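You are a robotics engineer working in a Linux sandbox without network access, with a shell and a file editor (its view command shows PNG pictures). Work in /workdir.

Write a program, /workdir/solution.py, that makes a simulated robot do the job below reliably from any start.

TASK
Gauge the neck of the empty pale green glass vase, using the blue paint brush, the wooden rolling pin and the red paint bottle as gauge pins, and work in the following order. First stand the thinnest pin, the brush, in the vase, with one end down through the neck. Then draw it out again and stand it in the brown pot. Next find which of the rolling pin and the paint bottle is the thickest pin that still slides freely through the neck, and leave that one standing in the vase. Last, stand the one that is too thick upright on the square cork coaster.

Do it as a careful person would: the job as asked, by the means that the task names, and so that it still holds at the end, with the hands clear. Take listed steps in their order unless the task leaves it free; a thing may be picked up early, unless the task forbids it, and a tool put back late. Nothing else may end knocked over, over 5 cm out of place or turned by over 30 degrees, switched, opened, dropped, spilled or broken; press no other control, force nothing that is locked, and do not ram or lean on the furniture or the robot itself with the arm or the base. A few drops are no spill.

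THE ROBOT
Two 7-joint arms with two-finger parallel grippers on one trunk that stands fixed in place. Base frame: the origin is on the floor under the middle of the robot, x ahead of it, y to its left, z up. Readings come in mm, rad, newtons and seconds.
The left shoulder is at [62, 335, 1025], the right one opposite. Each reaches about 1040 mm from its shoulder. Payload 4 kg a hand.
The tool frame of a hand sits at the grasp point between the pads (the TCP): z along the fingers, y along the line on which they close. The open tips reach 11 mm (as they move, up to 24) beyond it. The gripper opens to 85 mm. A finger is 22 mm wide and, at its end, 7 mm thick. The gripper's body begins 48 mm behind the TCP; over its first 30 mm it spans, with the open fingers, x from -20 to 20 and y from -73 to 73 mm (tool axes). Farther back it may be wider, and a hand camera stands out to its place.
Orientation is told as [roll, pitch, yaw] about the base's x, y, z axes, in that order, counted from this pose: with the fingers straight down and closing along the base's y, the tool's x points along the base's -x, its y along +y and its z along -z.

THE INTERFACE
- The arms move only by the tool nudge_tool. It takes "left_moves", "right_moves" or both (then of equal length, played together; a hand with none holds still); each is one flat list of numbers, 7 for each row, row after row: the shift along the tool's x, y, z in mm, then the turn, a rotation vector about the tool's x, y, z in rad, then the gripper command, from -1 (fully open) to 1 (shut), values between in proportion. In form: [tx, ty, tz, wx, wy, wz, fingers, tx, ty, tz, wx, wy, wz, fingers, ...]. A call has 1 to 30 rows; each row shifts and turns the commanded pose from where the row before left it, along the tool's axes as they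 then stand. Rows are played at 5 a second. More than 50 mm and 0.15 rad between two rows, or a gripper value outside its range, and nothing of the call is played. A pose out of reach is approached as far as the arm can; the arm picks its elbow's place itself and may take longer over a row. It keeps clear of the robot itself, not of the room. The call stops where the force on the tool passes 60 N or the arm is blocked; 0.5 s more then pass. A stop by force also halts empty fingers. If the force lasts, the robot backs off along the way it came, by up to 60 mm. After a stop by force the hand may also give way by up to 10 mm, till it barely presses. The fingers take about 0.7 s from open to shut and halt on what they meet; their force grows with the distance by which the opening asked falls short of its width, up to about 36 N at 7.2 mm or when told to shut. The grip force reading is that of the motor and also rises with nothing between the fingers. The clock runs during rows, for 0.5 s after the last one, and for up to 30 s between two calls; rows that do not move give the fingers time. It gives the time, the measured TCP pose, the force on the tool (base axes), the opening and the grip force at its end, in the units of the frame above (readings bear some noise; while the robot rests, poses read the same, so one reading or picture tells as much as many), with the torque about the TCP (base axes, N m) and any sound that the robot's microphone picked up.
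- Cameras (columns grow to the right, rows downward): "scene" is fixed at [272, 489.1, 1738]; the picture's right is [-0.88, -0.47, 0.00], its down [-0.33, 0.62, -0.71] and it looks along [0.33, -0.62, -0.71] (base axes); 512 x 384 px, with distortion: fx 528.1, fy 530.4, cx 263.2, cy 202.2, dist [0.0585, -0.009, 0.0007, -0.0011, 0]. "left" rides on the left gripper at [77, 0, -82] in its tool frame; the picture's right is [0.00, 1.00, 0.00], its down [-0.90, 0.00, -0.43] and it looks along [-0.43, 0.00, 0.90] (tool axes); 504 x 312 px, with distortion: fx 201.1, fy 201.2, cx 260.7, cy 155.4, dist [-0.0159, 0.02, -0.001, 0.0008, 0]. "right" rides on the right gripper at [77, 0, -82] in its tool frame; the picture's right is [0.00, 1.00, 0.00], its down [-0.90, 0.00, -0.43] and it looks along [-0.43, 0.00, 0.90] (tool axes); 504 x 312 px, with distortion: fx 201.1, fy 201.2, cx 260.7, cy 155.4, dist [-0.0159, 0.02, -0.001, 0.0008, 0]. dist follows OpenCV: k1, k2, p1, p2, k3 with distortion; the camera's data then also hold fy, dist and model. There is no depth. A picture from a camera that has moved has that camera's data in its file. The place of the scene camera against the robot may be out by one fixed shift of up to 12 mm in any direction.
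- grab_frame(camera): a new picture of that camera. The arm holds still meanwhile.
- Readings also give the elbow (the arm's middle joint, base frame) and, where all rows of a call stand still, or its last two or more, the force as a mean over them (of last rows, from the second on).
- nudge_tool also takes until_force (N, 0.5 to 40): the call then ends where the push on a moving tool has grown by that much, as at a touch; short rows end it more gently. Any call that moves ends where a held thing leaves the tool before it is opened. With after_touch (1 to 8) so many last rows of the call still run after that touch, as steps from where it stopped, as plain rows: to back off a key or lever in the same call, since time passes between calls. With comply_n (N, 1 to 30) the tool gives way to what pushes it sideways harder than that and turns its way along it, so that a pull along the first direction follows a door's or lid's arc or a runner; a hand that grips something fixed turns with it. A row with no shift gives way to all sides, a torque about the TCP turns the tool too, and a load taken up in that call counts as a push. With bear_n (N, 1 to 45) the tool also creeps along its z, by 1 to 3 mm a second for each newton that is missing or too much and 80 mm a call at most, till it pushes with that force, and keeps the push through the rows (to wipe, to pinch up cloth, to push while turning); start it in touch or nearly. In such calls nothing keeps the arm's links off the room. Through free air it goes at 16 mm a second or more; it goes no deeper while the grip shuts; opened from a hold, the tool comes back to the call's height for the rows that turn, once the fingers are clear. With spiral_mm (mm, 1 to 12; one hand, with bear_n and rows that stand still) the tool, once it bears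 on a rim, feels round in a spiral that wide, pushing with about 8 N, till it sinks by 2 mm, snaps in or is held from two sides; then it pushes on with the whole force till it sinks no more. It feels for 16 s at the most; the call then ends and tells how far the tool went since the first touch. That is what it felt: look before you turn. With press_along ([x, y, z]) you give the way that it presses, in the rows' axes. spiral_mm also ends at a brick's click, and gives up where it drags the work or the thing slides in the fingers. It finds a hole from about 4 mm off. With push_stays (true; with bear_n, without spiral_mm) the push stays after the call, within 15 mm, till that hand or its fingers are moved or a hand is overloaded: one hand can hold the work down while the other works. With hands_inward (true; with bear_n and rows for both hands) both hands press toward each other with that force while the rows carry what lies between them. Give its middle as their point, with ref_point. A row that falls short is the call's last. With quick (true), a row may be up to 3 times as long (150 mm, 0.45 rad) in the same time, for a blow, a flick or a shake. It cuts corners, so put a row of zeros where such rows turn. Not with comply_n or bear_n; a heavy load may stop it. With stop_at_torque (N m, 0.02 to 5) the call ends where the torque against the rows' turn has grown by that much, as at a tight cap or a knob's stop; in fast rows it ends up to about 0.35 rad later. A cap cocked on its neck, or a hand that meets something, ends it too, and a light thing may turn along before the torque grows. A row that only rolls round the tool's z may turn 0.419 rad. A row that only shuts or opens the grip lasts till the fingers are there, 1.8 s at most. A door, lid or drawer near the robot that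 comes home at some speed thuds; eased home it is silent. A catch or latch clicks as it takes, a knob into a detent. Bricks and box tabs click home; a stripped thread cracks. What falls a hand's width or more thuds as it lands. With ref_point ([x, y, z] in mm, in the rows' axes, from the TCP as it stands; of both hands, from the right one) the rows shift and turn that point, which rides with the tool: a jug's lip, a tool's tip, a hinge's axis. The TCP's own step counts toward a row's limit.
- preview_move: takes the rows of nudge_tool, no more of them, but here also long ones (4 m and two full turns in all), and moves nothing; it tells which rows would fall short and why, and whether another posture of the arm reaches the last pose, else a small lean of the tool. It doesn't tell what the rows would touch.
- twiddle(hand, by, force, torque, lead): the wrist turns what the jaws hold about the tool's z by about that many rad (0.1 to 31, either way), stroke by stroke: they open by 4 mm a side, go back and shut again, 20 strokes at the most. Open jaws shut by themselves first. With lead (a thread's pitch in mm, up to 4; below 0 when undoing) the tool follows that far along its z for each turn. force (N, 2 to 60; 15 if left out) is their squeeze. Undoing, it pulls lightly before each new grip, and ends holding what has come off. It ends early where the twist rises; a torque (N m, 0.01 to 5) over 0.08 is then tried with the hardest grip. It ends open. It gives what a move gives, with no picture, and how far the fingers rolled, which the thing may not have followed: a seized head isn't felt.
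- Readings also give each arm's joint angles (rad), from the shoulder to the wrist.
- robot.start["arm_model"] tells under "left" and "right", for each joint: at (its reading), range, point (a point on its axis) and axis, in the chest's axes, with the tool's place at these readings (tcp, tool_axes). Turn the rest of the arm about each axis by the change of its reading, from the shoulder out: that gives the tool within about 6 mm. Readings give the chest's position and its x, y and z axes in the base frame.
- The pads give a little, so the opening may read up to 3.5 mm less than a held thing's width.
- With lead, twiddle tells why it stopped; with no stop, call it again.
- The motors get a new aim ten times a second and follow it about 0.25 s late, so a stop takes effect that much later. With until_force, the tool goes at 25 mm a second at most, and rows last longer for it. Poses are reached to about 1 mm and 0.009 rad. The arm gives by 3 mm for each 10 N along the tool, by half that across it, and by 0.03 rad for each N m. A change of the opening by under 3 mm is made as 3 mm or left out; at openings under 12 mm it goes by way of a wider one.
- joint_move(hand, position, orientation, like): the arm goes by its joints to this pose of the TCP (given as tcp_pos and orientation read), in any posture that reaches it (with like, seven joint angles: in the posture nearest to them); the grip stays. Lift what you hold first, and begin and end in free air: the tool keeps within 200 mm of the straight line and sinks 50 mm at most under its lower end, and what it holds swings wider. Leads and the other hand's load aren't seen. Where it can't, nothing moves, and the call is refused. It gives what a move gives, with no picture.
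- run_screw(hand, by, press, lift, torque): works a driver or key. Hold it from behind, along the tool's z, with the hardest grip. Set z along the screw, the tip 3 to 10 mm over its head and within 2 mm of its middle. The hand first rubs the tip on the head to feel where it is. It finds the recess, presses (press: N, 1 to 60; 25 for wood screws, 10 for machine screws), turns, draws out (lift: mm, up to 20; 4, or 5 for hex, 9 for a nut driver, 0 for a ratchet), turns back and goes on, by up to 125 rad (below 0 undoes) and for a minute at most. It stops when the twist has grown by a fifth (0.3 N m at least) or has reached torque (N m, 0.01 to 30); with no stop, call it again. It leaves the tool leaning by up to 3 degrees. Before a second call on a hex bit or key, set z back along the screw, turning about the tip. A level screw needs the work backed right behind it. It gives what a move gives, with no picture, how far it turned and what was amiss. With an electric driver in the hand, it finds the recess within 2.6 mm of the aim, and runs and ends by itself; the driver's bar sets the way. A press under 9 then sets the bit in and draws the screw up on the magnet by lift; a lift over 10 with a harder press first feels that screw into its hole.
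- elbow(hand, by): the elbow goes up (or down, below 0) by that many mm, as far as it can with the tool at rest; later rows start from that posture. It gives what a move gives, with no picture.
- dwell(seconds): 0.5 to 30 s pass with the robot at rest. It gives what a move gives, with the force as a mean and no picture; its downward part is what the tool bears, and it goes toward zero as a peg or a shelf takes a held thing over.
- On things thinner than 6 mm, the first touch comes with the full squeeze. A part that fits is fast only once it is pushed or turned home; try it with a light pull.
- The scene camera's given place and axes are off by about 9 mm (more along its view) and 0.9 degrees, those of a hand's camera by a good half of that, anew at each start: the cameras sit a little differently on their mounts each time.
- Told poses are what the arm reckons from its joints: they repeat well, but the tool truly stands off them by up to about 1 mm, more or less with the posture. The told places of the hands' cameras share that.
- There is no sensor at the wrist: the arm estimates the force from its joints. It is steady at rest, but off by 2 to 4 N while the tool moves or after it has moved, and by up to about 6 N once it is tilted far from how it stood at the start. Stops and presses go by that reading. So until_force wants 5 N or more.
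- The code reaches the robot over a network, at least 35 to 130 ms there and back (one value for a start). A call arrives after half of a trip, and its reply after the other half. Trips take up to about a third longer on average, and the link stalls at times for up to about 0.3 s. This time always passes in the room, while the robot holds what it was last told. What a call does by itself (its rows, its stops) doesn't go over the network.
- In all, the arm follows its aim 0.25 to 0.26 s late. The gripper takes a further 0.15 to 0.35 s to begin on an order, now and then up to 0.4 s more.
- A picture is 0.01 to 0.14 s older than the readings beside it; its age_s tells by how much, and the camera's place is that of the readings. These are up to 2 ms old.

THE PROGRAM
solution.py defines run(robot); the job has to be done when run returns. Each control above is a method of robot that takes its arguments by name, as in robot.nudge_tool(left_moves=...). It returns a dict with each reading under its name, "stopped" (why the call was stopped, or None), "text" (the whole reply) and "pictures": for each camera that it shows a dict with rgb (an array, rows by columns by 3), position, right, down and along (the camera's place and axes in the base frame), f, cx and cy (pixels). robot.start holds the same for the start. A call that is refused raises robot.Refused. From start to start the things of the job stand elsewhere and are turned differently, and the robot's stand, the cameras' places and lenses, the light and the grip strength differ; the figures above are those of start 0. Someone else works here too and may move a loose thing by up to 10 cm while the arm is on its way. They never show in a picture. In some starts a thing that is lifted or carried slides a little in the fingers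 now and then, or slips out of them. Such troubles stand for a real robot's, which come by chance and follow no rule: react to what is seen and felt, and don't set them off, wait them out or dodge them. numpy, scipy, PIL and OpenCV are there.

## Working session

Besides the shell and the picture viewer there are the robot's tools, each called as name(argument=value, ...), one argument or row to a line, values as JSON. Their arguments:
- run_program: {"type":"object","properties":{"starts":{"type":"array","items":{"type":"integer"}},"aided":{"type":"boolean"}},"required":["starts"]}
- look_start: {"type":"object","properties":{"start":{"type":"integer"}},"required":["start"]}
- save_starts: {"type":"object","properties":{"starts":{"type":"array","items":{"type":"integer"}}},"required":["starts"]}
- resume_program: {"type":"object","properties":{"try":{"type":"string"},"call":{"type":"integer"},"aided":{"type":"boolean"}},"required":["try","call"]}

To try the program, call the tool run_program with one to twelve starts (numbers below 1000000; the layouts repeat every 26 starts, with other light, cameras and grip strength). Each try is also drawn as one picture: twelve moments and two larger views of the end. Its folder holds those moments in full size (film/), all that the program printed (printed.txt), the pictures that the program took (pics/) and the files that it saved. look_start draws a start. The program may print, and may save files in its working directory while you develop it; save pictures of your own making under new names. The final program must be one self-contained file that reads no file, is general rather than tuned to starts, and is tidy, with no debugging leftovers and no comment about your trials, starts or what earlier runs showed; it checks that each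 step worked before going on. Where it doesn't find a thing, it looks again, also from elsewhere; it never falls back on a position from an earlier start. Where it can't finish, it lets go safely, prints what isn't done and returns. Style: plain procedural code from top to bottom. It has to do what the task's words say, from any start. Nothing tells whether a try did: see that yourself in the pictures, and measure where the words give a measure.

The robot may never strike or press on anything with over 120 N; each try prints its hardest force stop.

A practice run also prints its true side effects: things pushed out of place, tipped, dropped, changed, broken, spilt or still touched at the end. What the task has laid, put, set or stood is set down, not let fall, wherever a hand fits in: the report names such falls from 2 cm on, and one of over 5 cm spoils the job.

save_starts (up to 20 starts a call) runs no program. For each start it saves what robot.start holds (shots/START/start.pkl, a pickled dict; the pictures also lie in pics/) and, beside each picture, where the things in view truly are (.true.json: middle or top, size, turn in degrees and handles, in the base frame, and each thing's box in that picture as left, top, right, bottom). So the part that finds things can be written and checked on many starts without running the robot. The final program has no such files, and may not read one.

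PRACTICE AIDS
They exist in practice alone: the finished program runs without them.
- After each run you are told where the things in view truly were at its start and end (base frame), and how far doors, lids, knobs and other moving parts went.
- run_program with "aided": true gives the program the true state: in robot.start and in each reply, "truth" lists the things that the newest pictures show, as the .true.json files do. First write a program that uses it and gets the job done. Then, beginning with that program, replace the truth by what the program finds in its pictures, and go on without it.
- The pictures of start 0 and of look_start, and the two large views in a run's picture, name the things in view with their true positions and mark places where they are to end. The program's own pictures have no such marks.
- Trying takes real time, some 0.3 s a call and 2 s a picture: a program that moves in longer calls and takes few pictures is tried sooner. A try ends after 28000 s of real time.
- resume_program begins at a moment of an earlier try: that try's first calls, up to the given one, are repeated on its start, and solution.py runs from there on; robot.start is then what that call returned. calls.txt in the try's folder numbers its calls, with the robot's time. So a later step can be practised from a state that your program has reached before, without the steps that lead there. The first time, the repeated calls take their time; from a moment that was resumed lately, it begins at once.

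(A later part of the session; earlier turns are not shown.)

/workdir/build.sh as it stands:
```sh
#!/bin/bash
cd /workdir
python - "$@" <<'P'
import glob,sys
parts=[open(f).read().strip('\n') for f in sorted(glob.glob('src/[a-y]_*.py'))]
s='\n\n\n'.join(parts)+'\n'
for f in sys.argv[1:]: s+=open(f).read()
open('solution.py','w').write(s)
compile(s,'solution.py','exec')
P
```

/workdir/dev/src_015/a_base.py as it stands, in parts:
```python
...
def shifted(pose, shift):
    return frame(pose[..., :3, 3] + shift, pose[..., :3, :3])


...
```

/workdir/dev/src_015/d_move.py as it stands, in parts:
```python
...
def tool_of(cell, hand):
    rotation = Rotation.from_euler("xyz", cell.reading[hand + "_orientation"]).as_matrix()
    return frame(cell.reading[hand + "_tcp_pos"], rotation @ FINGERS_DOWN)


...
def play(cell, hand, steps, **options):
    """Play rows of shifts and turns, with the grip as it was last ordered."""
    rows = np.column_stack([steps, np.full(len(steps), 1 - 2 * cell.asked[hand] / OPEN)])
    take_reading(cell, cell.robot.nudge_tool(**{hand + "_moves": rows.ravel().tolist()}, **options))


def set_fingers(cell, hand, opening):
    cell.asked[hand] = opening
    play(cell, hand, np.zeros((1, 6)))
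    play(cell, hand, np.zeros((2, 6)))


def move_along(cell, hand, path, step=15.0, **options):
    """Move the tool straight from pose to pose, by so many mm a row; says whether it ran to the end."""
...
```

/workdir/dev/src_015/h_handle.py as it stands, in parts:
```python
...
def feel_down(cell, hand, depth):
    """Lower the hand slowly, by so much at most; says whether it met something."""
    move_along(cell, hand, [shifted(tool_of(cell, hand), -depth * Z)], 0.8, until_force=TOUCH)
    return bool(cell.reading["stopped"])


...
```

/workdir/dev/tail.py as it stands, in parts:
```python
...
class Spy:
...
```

View /workdir/runs/015_start17/film.png

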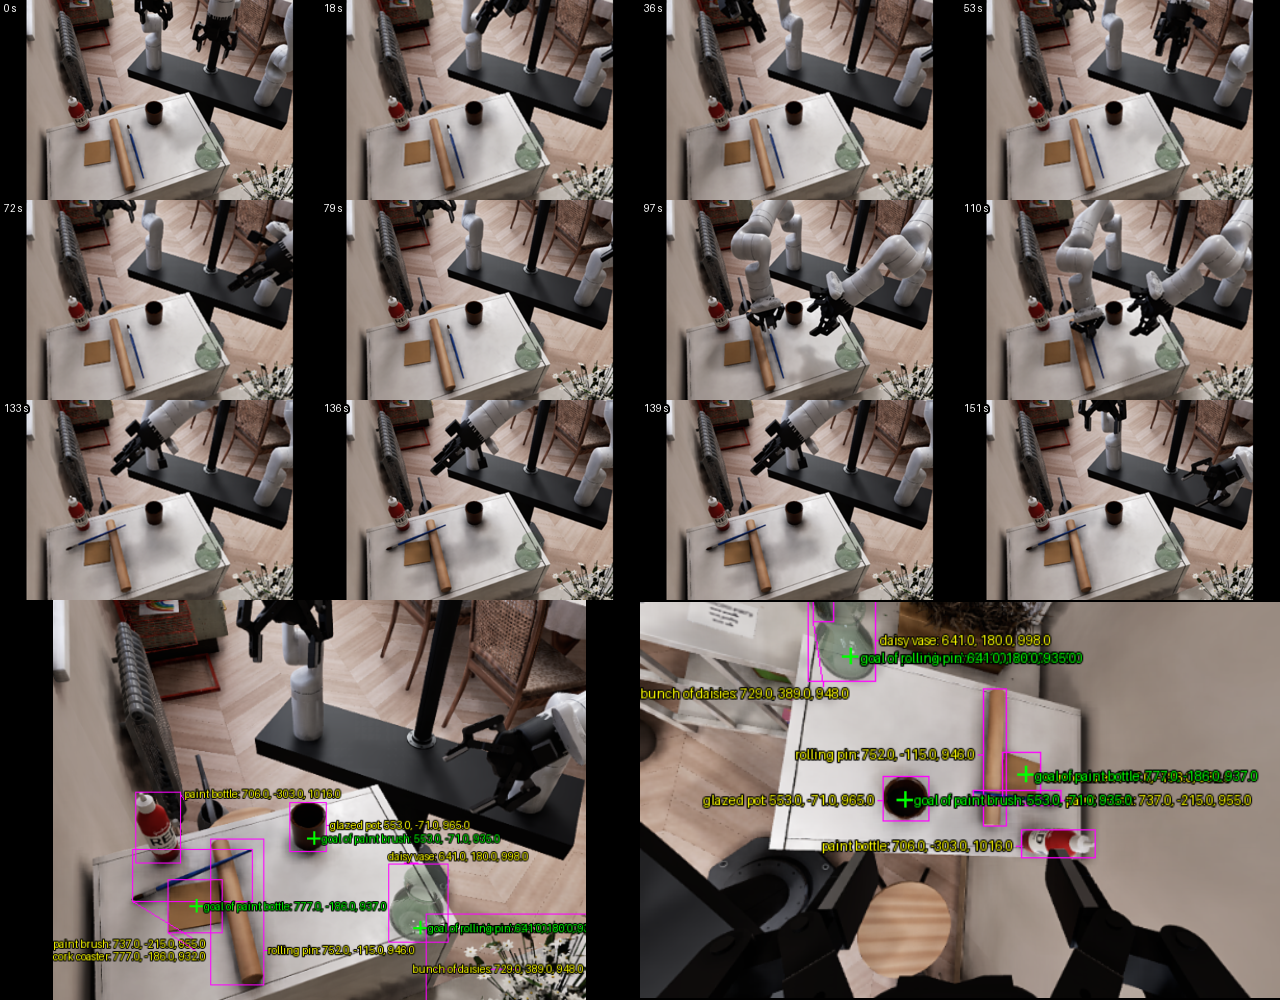

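View /workdir/runs/015_start15/film.png

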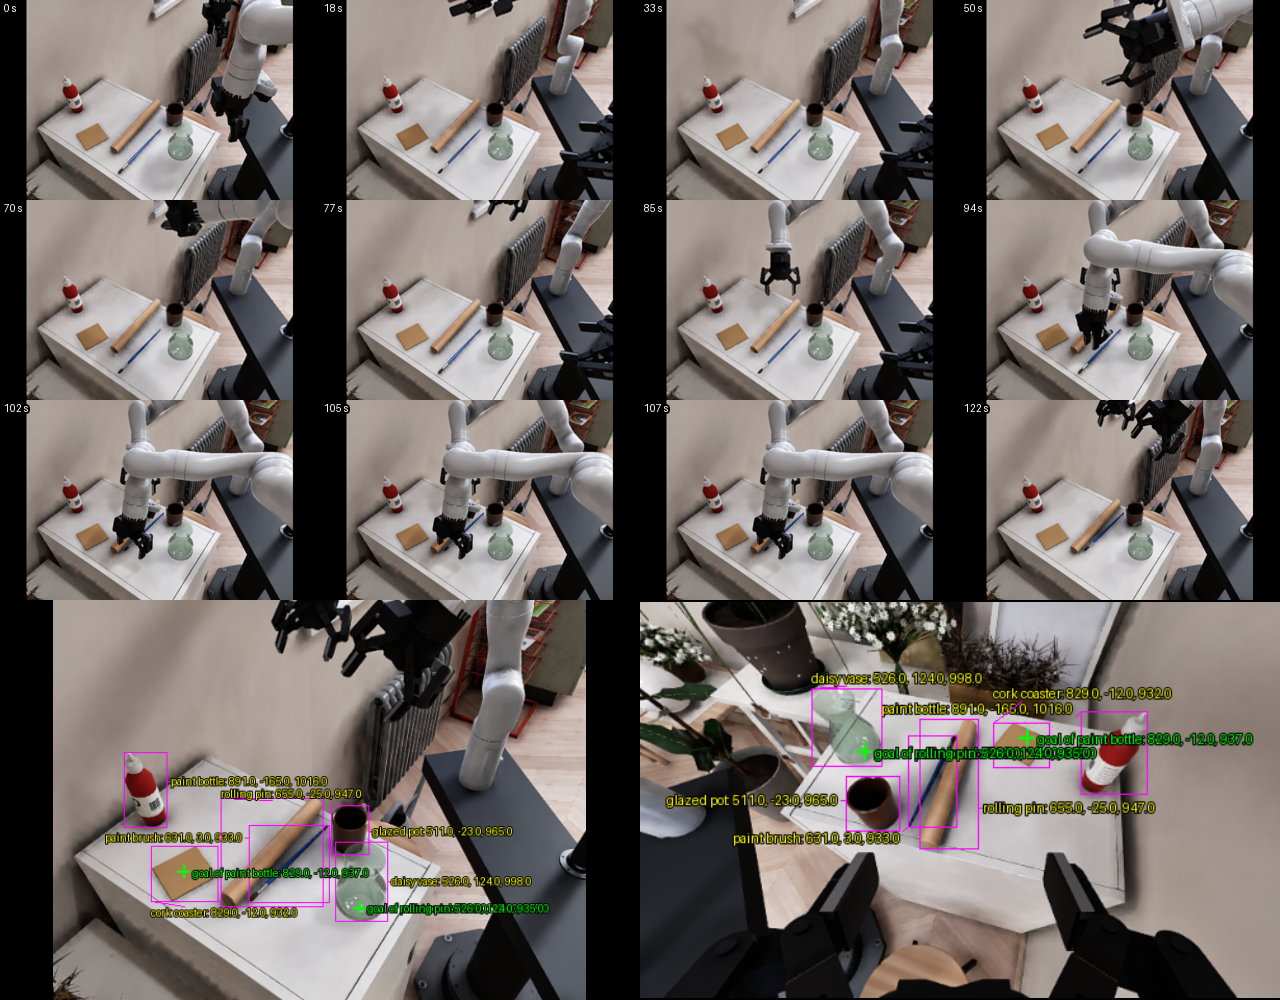

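```bash
cd /workdir; for s in 7 11 12 13 14 16 17 18 19 20 21; do echo "== $s"; grep -v 'EXTRA\|TEXT' runs/015_start$s/trace.txt | grep -A4 'nudge . n4 ufNone' | grep -v LOOK | cut -c1-105 | head -10; done; sed -n '64,70p' runs/015_start14/calls.txt
```

```text
== 7
  #67 t108 nudge r n4 ufNone [671.4 -56.1 955.7] F [-1.8 -1.1  5.6] w 15.2 0.9 q [ 0.4  0.9  0.   0.8 -0.
  #68 t109 nudge r n1 ufNone [670.4 -54.6 955.8] F [-3.1 -0.6  6.3] w 7.4 27.9 q [ 0.4  0.9  0.   0.8 -0.
  #69 t110 nudge r n2 ufNone [670.4 -54.6 955.8] F [-3.1 -0.6  6.3] w 7.4 27.8 q [ 0.4  0.9  0.   0.8 -0.
  #70 t114 nudge r n15 uf13.0 [ 671.4  -55.2 1019.9] F [ 0.3 -1.3 -2.2] w 7.4 28.3 q [ 0.4  0.9  0.   0.6
!  pick the brush did not come free
== 11
  #66 t106 nudge r n4 ufNone [ 696.2 -143.8  955.1] F [-2.   0.2  5.7] w 15.5 0.0 q [ 0.3  0.9  0.   0.8 
  #67 t108 nudge r n1 ufNone [ 696.1 -143.4  955.1] F [-1.7  0.5  5.6] w 7.6 22.2 q [ 0.3  0.9  0.   0.8 
  #68 t109 nudge r n2 ufNone [ 696.1 -143.4  955.1] F [-1.9  0.4  5.9] w 7.6 21.6 q [ 0.3  0.9  0.   0.8 
  #69 t112 nudge r n14 uf13.0 [ 695.5 -143.5 1022. ] F [-0.5 -0.4 -0.6] w 7.6 22.4 q [ 0.3  0.9  0.   0.6
> carry ['vase'] # 69
--
  #102 t162 nudge r n4 ufNone [ 672.1 -128.5  955. ] F [-4.  -0.5  5.9] w 15.5 0.8 q [ 0.3  0.8 -0.   1. 
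  #103 t164 nudge r n1 ufNone [ 672.  -126.9  955. ] F [-1.8  1.5  6. ] w 7.6 22.1 q [ 0.3  0.8 -0.   1. 
  #104 t165 nudge r n2 ufNone [ 672.  -126.9  955. ] F [-1.8  1.4  6. ] w 7.6 21.4 q [ 0.3  0.8 -0.   1. 
  #105 t168 nudge r n15 uf13.0 [ 672.4 -127.6 1020.8] F [-1.7  1.4 -0.2] w 7.6 22.1 q [ 0.3  0.8 -0.   0.
== 12
  #66 t107 nudge r n4 ufNone [686.1  17.2 956.4] F [-2.6 -3.7  5.1] w 15.2 0.4 q [ 0.5  0.9 -0.   0.8 -0.
  #67 t109 nudge r n1 ufNone [685.5  18.9 956.5] F [-0.1 -2.6  4. ] w 7.2 37.7 q [ 0.5  0.9 -0.   0.8 -0.
  #68 t110 nudge r n2 ufNone [685.7  18.9 956.5] F [-0.4 -2.6  4.7] w 7.2 38.1 q [ 0.5  0.9 -0.   0.8 -0.
  #69 t113 nudge r n14 uf13.0 [ 686.5   18.  1022.3] F [ 1.8 -2.1 -1.4] w 7.2 37.3 q [ 0.5  0.9 -0.   0.6
!  pick the brush did not come free
== 13
  #84 t126 nudge l n4 ufNone [712.6  66.9 957.3] F [-0.6  1.1  5.6] w 15.5 0.4 q [ 0.5  0.9 -0.   0.7  0.
  #85 t127 nudge l n1 ufNone [713.7  67.7 956.7] F [ 1.1 -0.6  4.7] w 7.3 32.9 q [ 0.5  0.9 -0.   0.8  0.
  #86 t128 nudge l n2 ufNone [713.7  67.7 956.7] F [ 1.2 -0.6  4.7] w 7.3 33.1 q [ 0.5  0.9 -0.   0.8  0.
  #87 t131 nudge l n15 uf13.0 [ 713.2   66.9 1021.8] F [ 2.8 -0.1 -2.3] w 7.3 32.2 q [ 0.5  0.9 -0.   0.5
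!  pick the brush did not come free
== 14
  #66 t106 nudge r n4 ufNone [ 612.7 -143.   954.2] F [0.1 1.3 7. ] w 14.7 0.1 q [ 0.3  0.7 -0.   1.1  0.
  #67 t112 nudge r n1 ufNone [ 612.2 -143.2  954.1] F [-1.2  1.4  7.5] w 7.7 3.4 q [ 0.3  0.7 -0.   1.1  
  #68 t113 nudge r n2 ufNone [ 612.2 -143.2  954.1] F [-1.2  1.4  7.5] w 7.7 3.4 q [ 0.3  0.7 -0.   1.1  
  #69 t116 nudge r n14 uf13.0 [ 613.4 -143.4 1018.7] F [ 2.7  0.6 -1. ] w 7.7 3.6 q [ 0.3  0.7 -0.   0.9 
!  pick the brush did not come free
== 16
  #67 t107 nudge r n4 ufNone [612.5  -9.2 953.8] F [-0.6  0.9  5.5] w 14.7 0.4 q [ 0.5  0.9 -0.   0.8  0.
  #68 t112 nudge r n1 ufNone [612.3  -8.5 953.7] F [1.3 1.7 5.8] w 7.5 11.8 q [ 0.5  0.9 -0.   0.8  0.   
  #69 t113 nudge r n2 ufNone [612.3  -8.5 953.7] F [1.3 1.7 5.8] w 7.5 11.9 q [ 0.5  0.9 -0.   0.8  0.   
  #70 t117 nudge r n14 uf13.0 [ 612.2   -9.5 1018.4] F [-0.8  1.2 -1.9] w 7.5 11.7 q [ 0.5  0.9 -0.   0.6
!  pick the brush did not come free
== 17
  #67 t109 nudge r n4 ufNone [ 665.8 -115.1  955.4] F [-0.2 -0.3  6. ] w 14.3 0.1 q [ 0.3  0.8 -0.   1.  
  #68 t110 nudge r n1 ufNone [ 666.  -114.5  955.4] F [-2.1  1.   6.5] w 7.5 22.1 q [ 0.3  0.8 -0.   1.  
  #69 t112 nudge r n2 ufNone [ 666.1 -114.5  955.4] F [-2.1  1.   6.3] w 7.5 22.1 q [ 0.3  0.8 -0.   1.  
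  #70 t115 nudge r n15 uf13.0 [ 666.3 -114.8 1021.5] F [-1.2 -2.  -0.3] w 7.5 21.5 q [ 0.3  0.8 -0.   0.8
> carry ['vase'] # 70
== 18
  #67 t106 nudge r n4 ufNone [634.2 -11.9 955.3] F [-0.7  0.   5.5] w 14.8 0.0 q [ 0.5  0.8 -0.   0.9 -0.
  #68 t108 nudge r n1 ufNone [634.1 -11.6 955.3] F [-1.  -0.6  6.5] w 7.5 30.0 q [ 0.5  0.8 -0.   0.9 -0.
  #69 t109 nudge r n2 ufNone [634.2 -11.6 955.3] F [-0.9 -0.6  6.4] w 7.5 29.8 q [ 0.5  0.8 -0.   0.9 -0.
  #70 t112 nudge r n15 uf13.0 [ 634.9  -11.3 1020.5] F [-0.2  1.1 -0.7] w 7.5 29.7 q [ 0.5  0.8 -0.   0.7
!  pick the brush did not come free
== 19
  #66 t106 nudge l n4 ufNone [557.   73.8 954.5] F [-2.8  2.7  6. ] w 15.1 0.2 q [ 0.4  0.7 -0.   1.2  0.
  #67 t112 nudge l n1 ufNone [557.   73.8 954.4] F [-2.1  2.7  6. ] w 7.6 6.5 q [ 0.4  0.7 -0.   1.2  0. 
  #68 t113 nudge l n2 ufNone [557.   73.8 954.4] F [-2.2  2.7  6. ] w 7.6 6.0 q [ 0.4  0.7 -0.   1.2  0. 
  #69 t116 nudge l n15 uf13.0 [ 557.7   74.2 1024.9] F [ 0.3 -1.   4.8] w 7.6 6.4 q [ 0.4  0.6 -0.1  1.  
> carry ['vase'] # 69
== 20
  #83 t119 nudge l n4 ufNone [640.2  96.8 954.9] F [0.6 1.4 6. ] w 14.8 0.3 q [ 0.4  0.8 -0.   0.9  0.   
  #84 t120 nudge l n1 ufNone [639.8  96.9 954.8] F [-0.8  2.1  6.8] w 8.4 36.9 q [ 0.4  0.8 -0.   0.9  0.
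  #85 t121 nudge l n2 ufNone [639.9  96.9 954.8] F [-0.7  2.1  6.7] w 8.4 36.8 q [ 0.4  0.8 -0.   0.9  0.
  #86 t125 nudge l n15 uf13.0 [ 640.1   96.4 1021.2] F [ 0.2  0.7 -0.7] w 8.4 36.3 q [ 0.4  0.8 -0.   0.7
> carry ['vase'] # 86
== 21
  #68 t118 nudge l n4 ufNone [660.4  90.7 955. ] F [-0.4  0.8  6.3] w 14.7 0.1 q [ 0.4  0.9  0.   0.8  0.
  #69 t120 nudge l n1 ufNone [659.9  91.2 954.9] F [-0.6  0.5  6. ] w 7.7 26.6 q [ 0.4  0.9  0.   0.8  0.
  #70 t121 nudge l n2 ufNone [659.9  91.2 954.9] F [-0.6  0.5  6.1] w 7.7 25.8 q [ 0.4  0.9  0.   0.8  0.
  #71 t125 nudge l n15 uf13.0 [ 660.5   91.3 1021.2] F [-0.2 -1.5 -0.8] w 7.7 26.3 q [ 0.4  0.9  0.   0.6
> carry ['vase'] # 71
64 103.8 s nudge_tool
65 104.8 s nudge_tool
66 106.2 s nudge_tool
67 111.8 s nudge_tool
68 112.8 s nudge_tool
69 116.1 s nudge_tool
70 118.3 s joint_move
```

```bash
cd /workdir; for s in 11 13 16; do echo "=== $s";  grep -v 'EXTRA\|TEXT' runs/015_start$s/trace.txt | grep 'LOOK\|^!  stand\|^> stand\|^!  try' | grep -B2 -A2 'has moved\|carried' | cut -c1-270; done
```

```text
=== 11
LOOK 53 #383 2.2s pot [0,-1,-2] s0.88 d0.3 | vas [1,0,-2] s0.75 d0.3 | coa [0,0,-2] s1.00 d1.0 | bot [0,0,-2] s0.85 d0.9 t0/0 | rol [1,0,-1] s0.75 d0.9 t180/90 | bru [0,-1,2] s0.85 d2.6 t39/65
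LOOK 54 #396 1.9s pot UNSEEN [0,-1,-2] s0.00 d30.0 | vas [1,0,-2] s0.89 d0.4 | coa [1,-1,-2] s0.99 d0.4 | bot [0,0,-2] s0.49 d0.7 t0/0 | rol [15,-22,-7] s0.84 d2.3 t0/90 | bru UNSEEN [0,-1,2] s0.00 d9.6 t39/65
!  stand the rolling pin has moved
> stand ['bottle', 'coaster'] # 398
LOOK 55 #401 1.8s pot UNSEEN [0,-1,-2] s0.00 d30.0 | vas [2,-1,-2] s0.88 d0.4 | coa [1,-1,-2] s0.99 d0.4 | bot [0,0,-2] s0.51 d0.7 t0/0 | rol [15,-22,-7] s0.83 d6.2 t0/90 | bru UNSEEN ? s0.00 d9.6 t39/None
--
LOOK 59 #425 1.7s pot UNSEEN [0,-1,-2] s0.35 d1.3 | vas UNSEEN [2,-1,-2] s0.28 d1.3 | coa [2,-1,-2] s0.96 d0.8 | bot* [1,-1,-2] s0.76 d1.3 t0/0 | rol [15,-22,-7] s0.45 d7.1 t0/90 | bru UNSEEN [0,-1,2] s0.00 d9.6 t39/65
LOOK 60 #429 1.7s pot UNSEEN [0,0,-2] s0.35 d1.3 | vas UNSEEN [2,-1,-2] s0.30 d1.3 | coa [2,-1,-2] s0.78 d1.0 | bot* [1,0,-2] s0.72 d1.3 t0/0 | rol [15,-22,-7] s0.45 d8.7 t0/90 | bru [58,-11,-6] s0.94 d2.5 t135/65
!  stand the brush has moved
> stand ['bottle', 'coaster'] # 429
LOOK 61 #435 1.6s pot UNSEEN [0,-1,-2] s0.35 d1.3 | vas UNSEEN [2,-1,-2] s0.30 d1.3 | coa [2,-2,-2] s0.97 d0.8 | bot* [1,-1,-2] s0.79 d1.3 t0/0 | rol [15,-22,-7] s0.45 d7.1 t0/90 | bru [58,-11,-6] s0.94 d2.5 t135/65
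=== 13
LOOK 2 #56 3.4s pot [-2,1,2] s0.63 d0.3 | vas [-2,1,2] s0.70 d0.2 | coa [0,0,2] s0.96 d0.5 | bot [0,0,2] s0.63 d0.4 t0/0 | rol [-1,1,2] s0.81 d0.3 t90/0 | bru [-2,1,2] s0.77 d0.4 t90/0
LOOK 3 #60 2.5s pot [-2,0,2] s0.64 d0.3 | vas [-2,2,2] s0.74 d0.3 | coa [-1,1,2] s0.88 d0.5 | bot [0,0,2] s0.69 d0.4 t0/0 | rol [-2,2,2] s0.72 d0.3 t90/45 | bru [-2,1,2] s0.79 d0.4 t90/0
!  stand the rolling pin has moved
> stand ['brush', 'vase'] # 62
LOOK 4 #65 2.4s pot [-2,0,2] s0.62 d0.3 | vas [-1,2,2] s0.72 d0.4 | coa [-2,1,2] s0.89 d0.6 | bot [0,0,2] s0.72 d0.4 t0/0 | rol [-2,2,2] s0.76 d0.4 t90/45 | bru [-2,1,2] s0.72 d0.4 t90/0
--
LOOK 45 #322 1.7s pot [-1,2,2] s0.67 d0.5 | vas [-1,2,2] s0.82 d0.8 | coa [-9,1,2] s0.56 d0.6 | bot* [-1,2,-1] s0.77 d1.0 t0/1 | rol [0,-1,-3] s0.72 d2.7 t1/90 | bru [-3,1,1] s0.91 d1.0 t38/83
LOOK 46 #330 1.9s pot [-1,2,2] s0.67 d0.5 | vas [-1,1,2] s0.91 d0.6 | coa [-9,1,2] s0.46 d0.5 | bot [-2,3,2] s0.47 d0.4 t0/0 | rol [0,-2,-3] s0.66 d2.7 t1/90 | bru [-3,1,1] s0.88 d1.9 t38/83
!  stand the bottle could not be carried to the coaster as it was held
> stand ['bottle', 'coaster'] # 331
LOOK 47 #334 1.7s pot [-1,2,2] s0.68 d0.5 | vas [-1,1,2] s0.91 d0.6 | coa [-6,4,2] s0.46 d0.5 | bot [-2,2,2] s0.61 d0.4 t0/0 | rol [0,-2,-3] s0.67 d2.7 t1/90 | bru [-3,1,1] s0.86 d1.8 t39/83
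=== 16
LOOK 29 #222 2.1s pot [0,0,-4] s0.66 d0.3 | vas [1,0,-4] s0.80 d0.5 | coa [1,-1,-4] s0.97 d0.4 | bot UNSEEN [1,-2,-4] s0.25 d1.7 t0/0 | rol [2,-1,-4] s0.97 d0.4 t90/0 | bru [1,-1,-2] s0.72 d2.0 t37/87
LOOK 30 #226 2.4s pot [0,-1,-4] s0.67 d0.3 | vas [1,0,-4] s0.83 d0.4 | coa [1,-1,-4] s1.00 d0.5 | bot UNSEEN [0,-2,-4] s0.15 d0.8 t0/0 | rol [1,-1,-4] s0.93 d0.3 t90/75 | bru [1,-1,-3] s0.81 d4.6 t37/87
!  stand the rolling pin has moved
> stand ['rolling pin', 'vase'] # 229
LOOK 31 #232 2.2s pot [0,0,-4] s0.70 d0.3 | vas [1,0,-4] s0.75 d0.3 | coa [1,-1,-4] s1.00 d0.4 | bot [1,-1,-4] s0.77 d0.9 t0/0 | rol [1,-1,-4] s0.92 d0.3 t90/75 | bru [0,-1,-3] s0.70 d2.8 t37/87
```

```bash
cd /workdir; grep -v 'EXTRA\|TEXT' runs/014_start10/trace.txt | grep -A1 'nudge . n4 ufNone' | grep -v '^--' | awk '{t=substr($2,2); if(NR%2==1){t0=t}else{for(i=1;i<=NF;i++) if($i=="w") print NR/2, t-t0, $(i+1), $(i+2)}}' | tr '\n' ';'; echo; cat > dev/exp3.py <<'E'

def restore(robot,run,i):
    L=pickle.load(open(f'/workdir/runs/{run}/looks.pkl','rb'))[i]
    cell=SimpleNamespace(**L['state'],robot=Spy(robot));cell.things=L['after'];cell.reading=robot.start
    return cell
def run(robot):
    cell=restore(robot,'015_start14',4);hand='right'
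    base=tool_of(cell,hand)
    def st(tag):
        r=cell.reading;print(' ',tag,f"t{r['time']:.1f} z{r[hand+'_tcp_pos'][2]} Fz{r[hand+'_contact_force'][2]} w{r[hand+'_grip_width']} f{r[hand+'_finger_force']}",r['stopped'] or '')
    def one(w,n=1,**o):
        cell.asked[hand]=w;play(cell,hand,np.zeros((n,6)),**o)
    def rise(d): play(cell,hand,np.array([[0,0,-d,0,0,0],[0]*6]))
    for v in 'abcdefgh':
        print(v)
        move_along(cell,hand,[shifted(base,8*Z)],5.0);set_fingers(cell,hand,28 if v in 'ah' else 17);feel_down(cell,hand,14);st('touch')
        if v=='a': set_fingers(cell,hand,15);one(15,4,bear_n=6);st('bear');one(0);st('shut');print(cell.reading['text'][:900]);one(0,10);st('wait');rise(3);st('rise')
        if v=='b': one(0);st('shut')
        if v=='c': one(17,4,bear_n=6);st('bear');one(0);st('shut')
        if v=='d': one(17,4,bear_n=6);st('bear');one(0,8);st('shut8')
        if v=='e': one(17,4,bear_n=6);st('bear');rise(1.5);st('rise');one(0);st('shut')
        if v=='f': one(0,8,bear_n=6);st('bear+shut')
        if v=='g': one(17,4,bear_n=3);st('bear3');one(0);st('shut')
        if v=='h': one(28,4,bear_n=6);st('bear');one(0);st('shut')
        rise(10);st('lifted');rise(-9);set_fingers(cell,hand,28)
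E
./build.sh dev/tail.py dev/exp3.py
```

```text
1 1 7.7 20.7;2 1 8.0 21.1;3 2 8.3 20.7;4 6 8.3 5.8;5 1 8.3 21.1;6 2 7.7 20.9;7 1 8.3 21.3;8 1 8.3 20.7;9 1 8.0 20.9;10 2 8.0 21.0;11 0 28.1 0.0;12 1 7.7 20.4;13 2 8.0 21.0;14 1 4.4 17.2;15 1 28.1 0.1;16 1 3.6 16.9;17 1 7.7 20.3;18 2 7.7 21.2;19 1 7.1 21.2;20 1 7.1 20.5;21 1 7.1 20.5;22 5 7.1 7.9;23 6 0.0 10.9;24 1 6.5 20.4;25 1 6.5 19.9;26 1 7.1 20.7;27 1 0.0 17.5;28 2 6.5 19.8;29 1 6.5 19.6;30 1 6.5 20.0;31 1 0.0 17.2;32 2 6.0 19.2;33 1 6.0 19.6;34 1 6.5 19.6;
```

resume_program(
  try="015_start14",
  call=63,
  aided=true,
)

```text
start 14: the program ran to its end; ended at 216 s after 83 calls; force stops 0; side effects: none; picture: runs/016_start14/film.png
truly, at the start (base frame, mm): paint brush middle [588.0, -91.0, 934.0], turned -65.0 degrees; daisy vase top [618.0, 146.0, 935.0], turned 72.0 degrees; pinch pot top [445.0, 123.0, 935.0], turned 109.0 degrees; rolling pin middle [738.0, 37.0, 947.0], turned 49.0 degrees; paint bottle middle [858.0, -36.0, 1016.0], turned 73.0 degrees; cork coaster middle [809.0, -182.0, 932.0], turned 126.0 degrees; glazed pot middle [445.0, 123.0, 965.0], turned 109.0 degrees; daisy vase middle [618.0, 146.0, 998.0], turned 72.0 degrees
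truly, at the end (base frame, mm): paint brush middle [588.0, -90.0, 933.0], turned -65.0 degrees; daisy vase top [618.0, 146.0, 935.0], turned 72.0 degrees; rolling pin middle [738.0, 37.0, 947.0], turned 49.0 degrees; paint bottle middle [858.0, -36.0, 1016.0], turned 73.0 degrees; cork coaster middle [809.0, -182.0, 932.0], turned 126.0 degrees; daisy vase middle [618.0, 146.0, 998.0], turned 72.0 degrees; glazed pot middle [445.0, 123.0, 965.0], turned 109.0 degrees
 the tool's z of: [5.236, -1.745]
chest position: [-0.3, -0.1, 1024.8]
chest axes: [[1.0, 0.0, 0.0002], [0.0, 1.0, 0.0], [-0.0002, 0.0, 1.0]]
  wait t116.2 z954.3 Fz6.2 w7.7 f26.9 
  rise t117.2 z954.4 Fz1.6 w7.7 f27.0 
  lifted t118.2 z963.1 Fz1.0 w7.7 f26.5 
b
  touch t127.9 z954.2 Fz-1.1 w17.2 f0.2 stopped in row 13 (right hand): the force on the tool changed by as much as was asked; the commanded pose now lies on the row's line, as far along as the tool got
  shut t129.1 z954.2 Fz-1.0 w8.4 f26.7 
  lifted t130.1 z964.4 Fz-1.1 w8.4 f26.9 
c
  touch t140.2 z954.3 Fz1.0 w17.2 f0.0 stopped in row 15 (right hand): the force on the tool changed by as much as was asked; the commanded pose now lies on the row's line, as far along as the tool got
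  bear t141.6 z954.2 Fz6.5 w16.7 f0.0 
  shut t142.8 z954.3 Fz6.1 w8.4 f26.4 
  lifted t143.8 z961.2 Fz-1.7 w8.4 f26.8 
d
  touch t153.1 z954.5 Fz-2.1 w16.7 f0.1 stopped in row 13 (right hand): the force on the tool changed by as much as was asked; the commanded pose now lies on the row's line, as far along as the tool got
  bear t154.5 z954.3 Fz5.9 w16.7 f0.0 
  shut8 t157.3 z954.4 Fz5.5 w8.4 f26.7 
  lifted t158.2 z957.3 Fz-1.3 w8.4 f26.6 
e
  touch t167.3 z954.5 Fz0.1 w16.7 f0.0 stopped in row 8 (right hand): the force on the tool changed by as much as was asked; the commanded pose now lies on the row's line, as far along as the tool got
  bear t168.7 z954.3 Fz6.5 w17.2 f0.0 
  rise t169.7 z954.4 Fz3.6 w16.7 f0.1 
  shut t171.0 z954.2 Fz3.7 w8.4 f26.5 
  lifted t172.0 z960.9 Fz-0.5 w8.4 f27.0 
f
  touch t181.4 z954.4 Fz0.5 w16.7 f0.1 stopped in row 11 (right hand): the force on the tool changed by as much as was asked; the commanded pose now lies on the row's line, as far along as the tool got
  bear+shut t184.6 z954.3 Fz5.7 w8.4 f26.6 
  lifted t185.6 z959.6 Fz-1.4 w8.4 f26.7 
g
  touch t195.1 z954.3 Fz0.6 w16.7 f0.1 stopped in row 11 (right hand): the force on the tool changed by as much as was asked; the commanded pose now lies on the row's line, as far along as the tool got
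  bear3 t196.4 z954.2 Fz3.3 w16.7 f0.0 
  shut t197.6 z954.2 Fz3.6 w8.4 f26.8 
  lifted t198.6 z962.9 Fz-0.5 w8.4 f26.5 
h
  touch t208.3 z953.8 Fz-2.3 w27.9 f0.1 stopped in row 16 (right hand): the force on the tool changed by as much as was asked; the commanded pose now lies on the row's line, as far along as the tool got
  bear t209.7 z953.7 Fz7.2 w28.4 f0.6 
  shut t211.3 z954.6 Fz8.0 w8.4 f26.6 
  lifted t212.2 z956.6 Fz-0.8 w8.4 f27.1
```

```bash
cd /workdir; ls; ls src dev runs | head -150; wc -l src/*; cat build.sh
```

```text
build.sh
dev
pics
runs
shots
solution.py
src
start0
dev:
cabs.pkl
col.py
common.py
exp1.py
exp2.py
exp3.py
exp_head.py
exp_ref.py
fits
inhand.py
k1.txt
k2.txt
kin0.py
kin1.py
kinsim.py
m0.png
m1.png
m2.png
m3.png
mont.py
prof.pkl
solution_009.py
src_009
src_015
summ.py
survey_tail.py
t1.py
t10.py
t11.py
t12.py
t2.py
t3.py
t4.py
t5.py
t6.py
t7.py
t8.py
t9.py
tail.py
tr.sh
v.png
v2.png

runs:
003_start0
004_start0
005_start12
006_start3
006_start6
007_start0
007_start15
007_start17
007_start22
007_start24
007_start33
007_start44
007_start45
007_start8
007_start9
008_start0
009_start0
009_start1
009_start2
009_start3
009_start4
009_start5
010_start2
011_start2
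012_start0
012_start1
012_start10
012_start11
012_start2
012_start3
012_start4
012_start5
012_start6
012_start7
012_start8
012_start9
013_start7
014_start10
015_start11
015_start12
015_start13
015_start14
015_start15
015_start16
015_start17
015_start18
015_start19
015_start20
015_start21
015_start7
016_start14

src:
a_base.py
b_kin.py
c_clear.py
d_move.py
e_see.py
f_find.py
f_look.py
g_plan.py
h_handle.py
i_job.py
  203 src/a_base.py
   75 src/b_kin.py
  124 src/c_clear.py
  186 src/d_move.py
  241 src/e_see.py
  119 src/f_find.py
  146 src/f_look.py
  182 src/g_plan.py
  186 src/h_handle.py
  130 src/i_job.py
 1592 total
#!/bin/bash
cd /workdir
python - "$@" <<'P'
import glob,sys
parts=[open(f).read().strip('\n') for f in sorted(glob.glob('src/[a-y]_*.py'))]
s='\n\n\n'.join(parts)+'\n'
for f in sys.argv[1:]: s+=open(f).read()
open('solution.py','w').write(s)
compile(s,'solution.py','exec')
P
```

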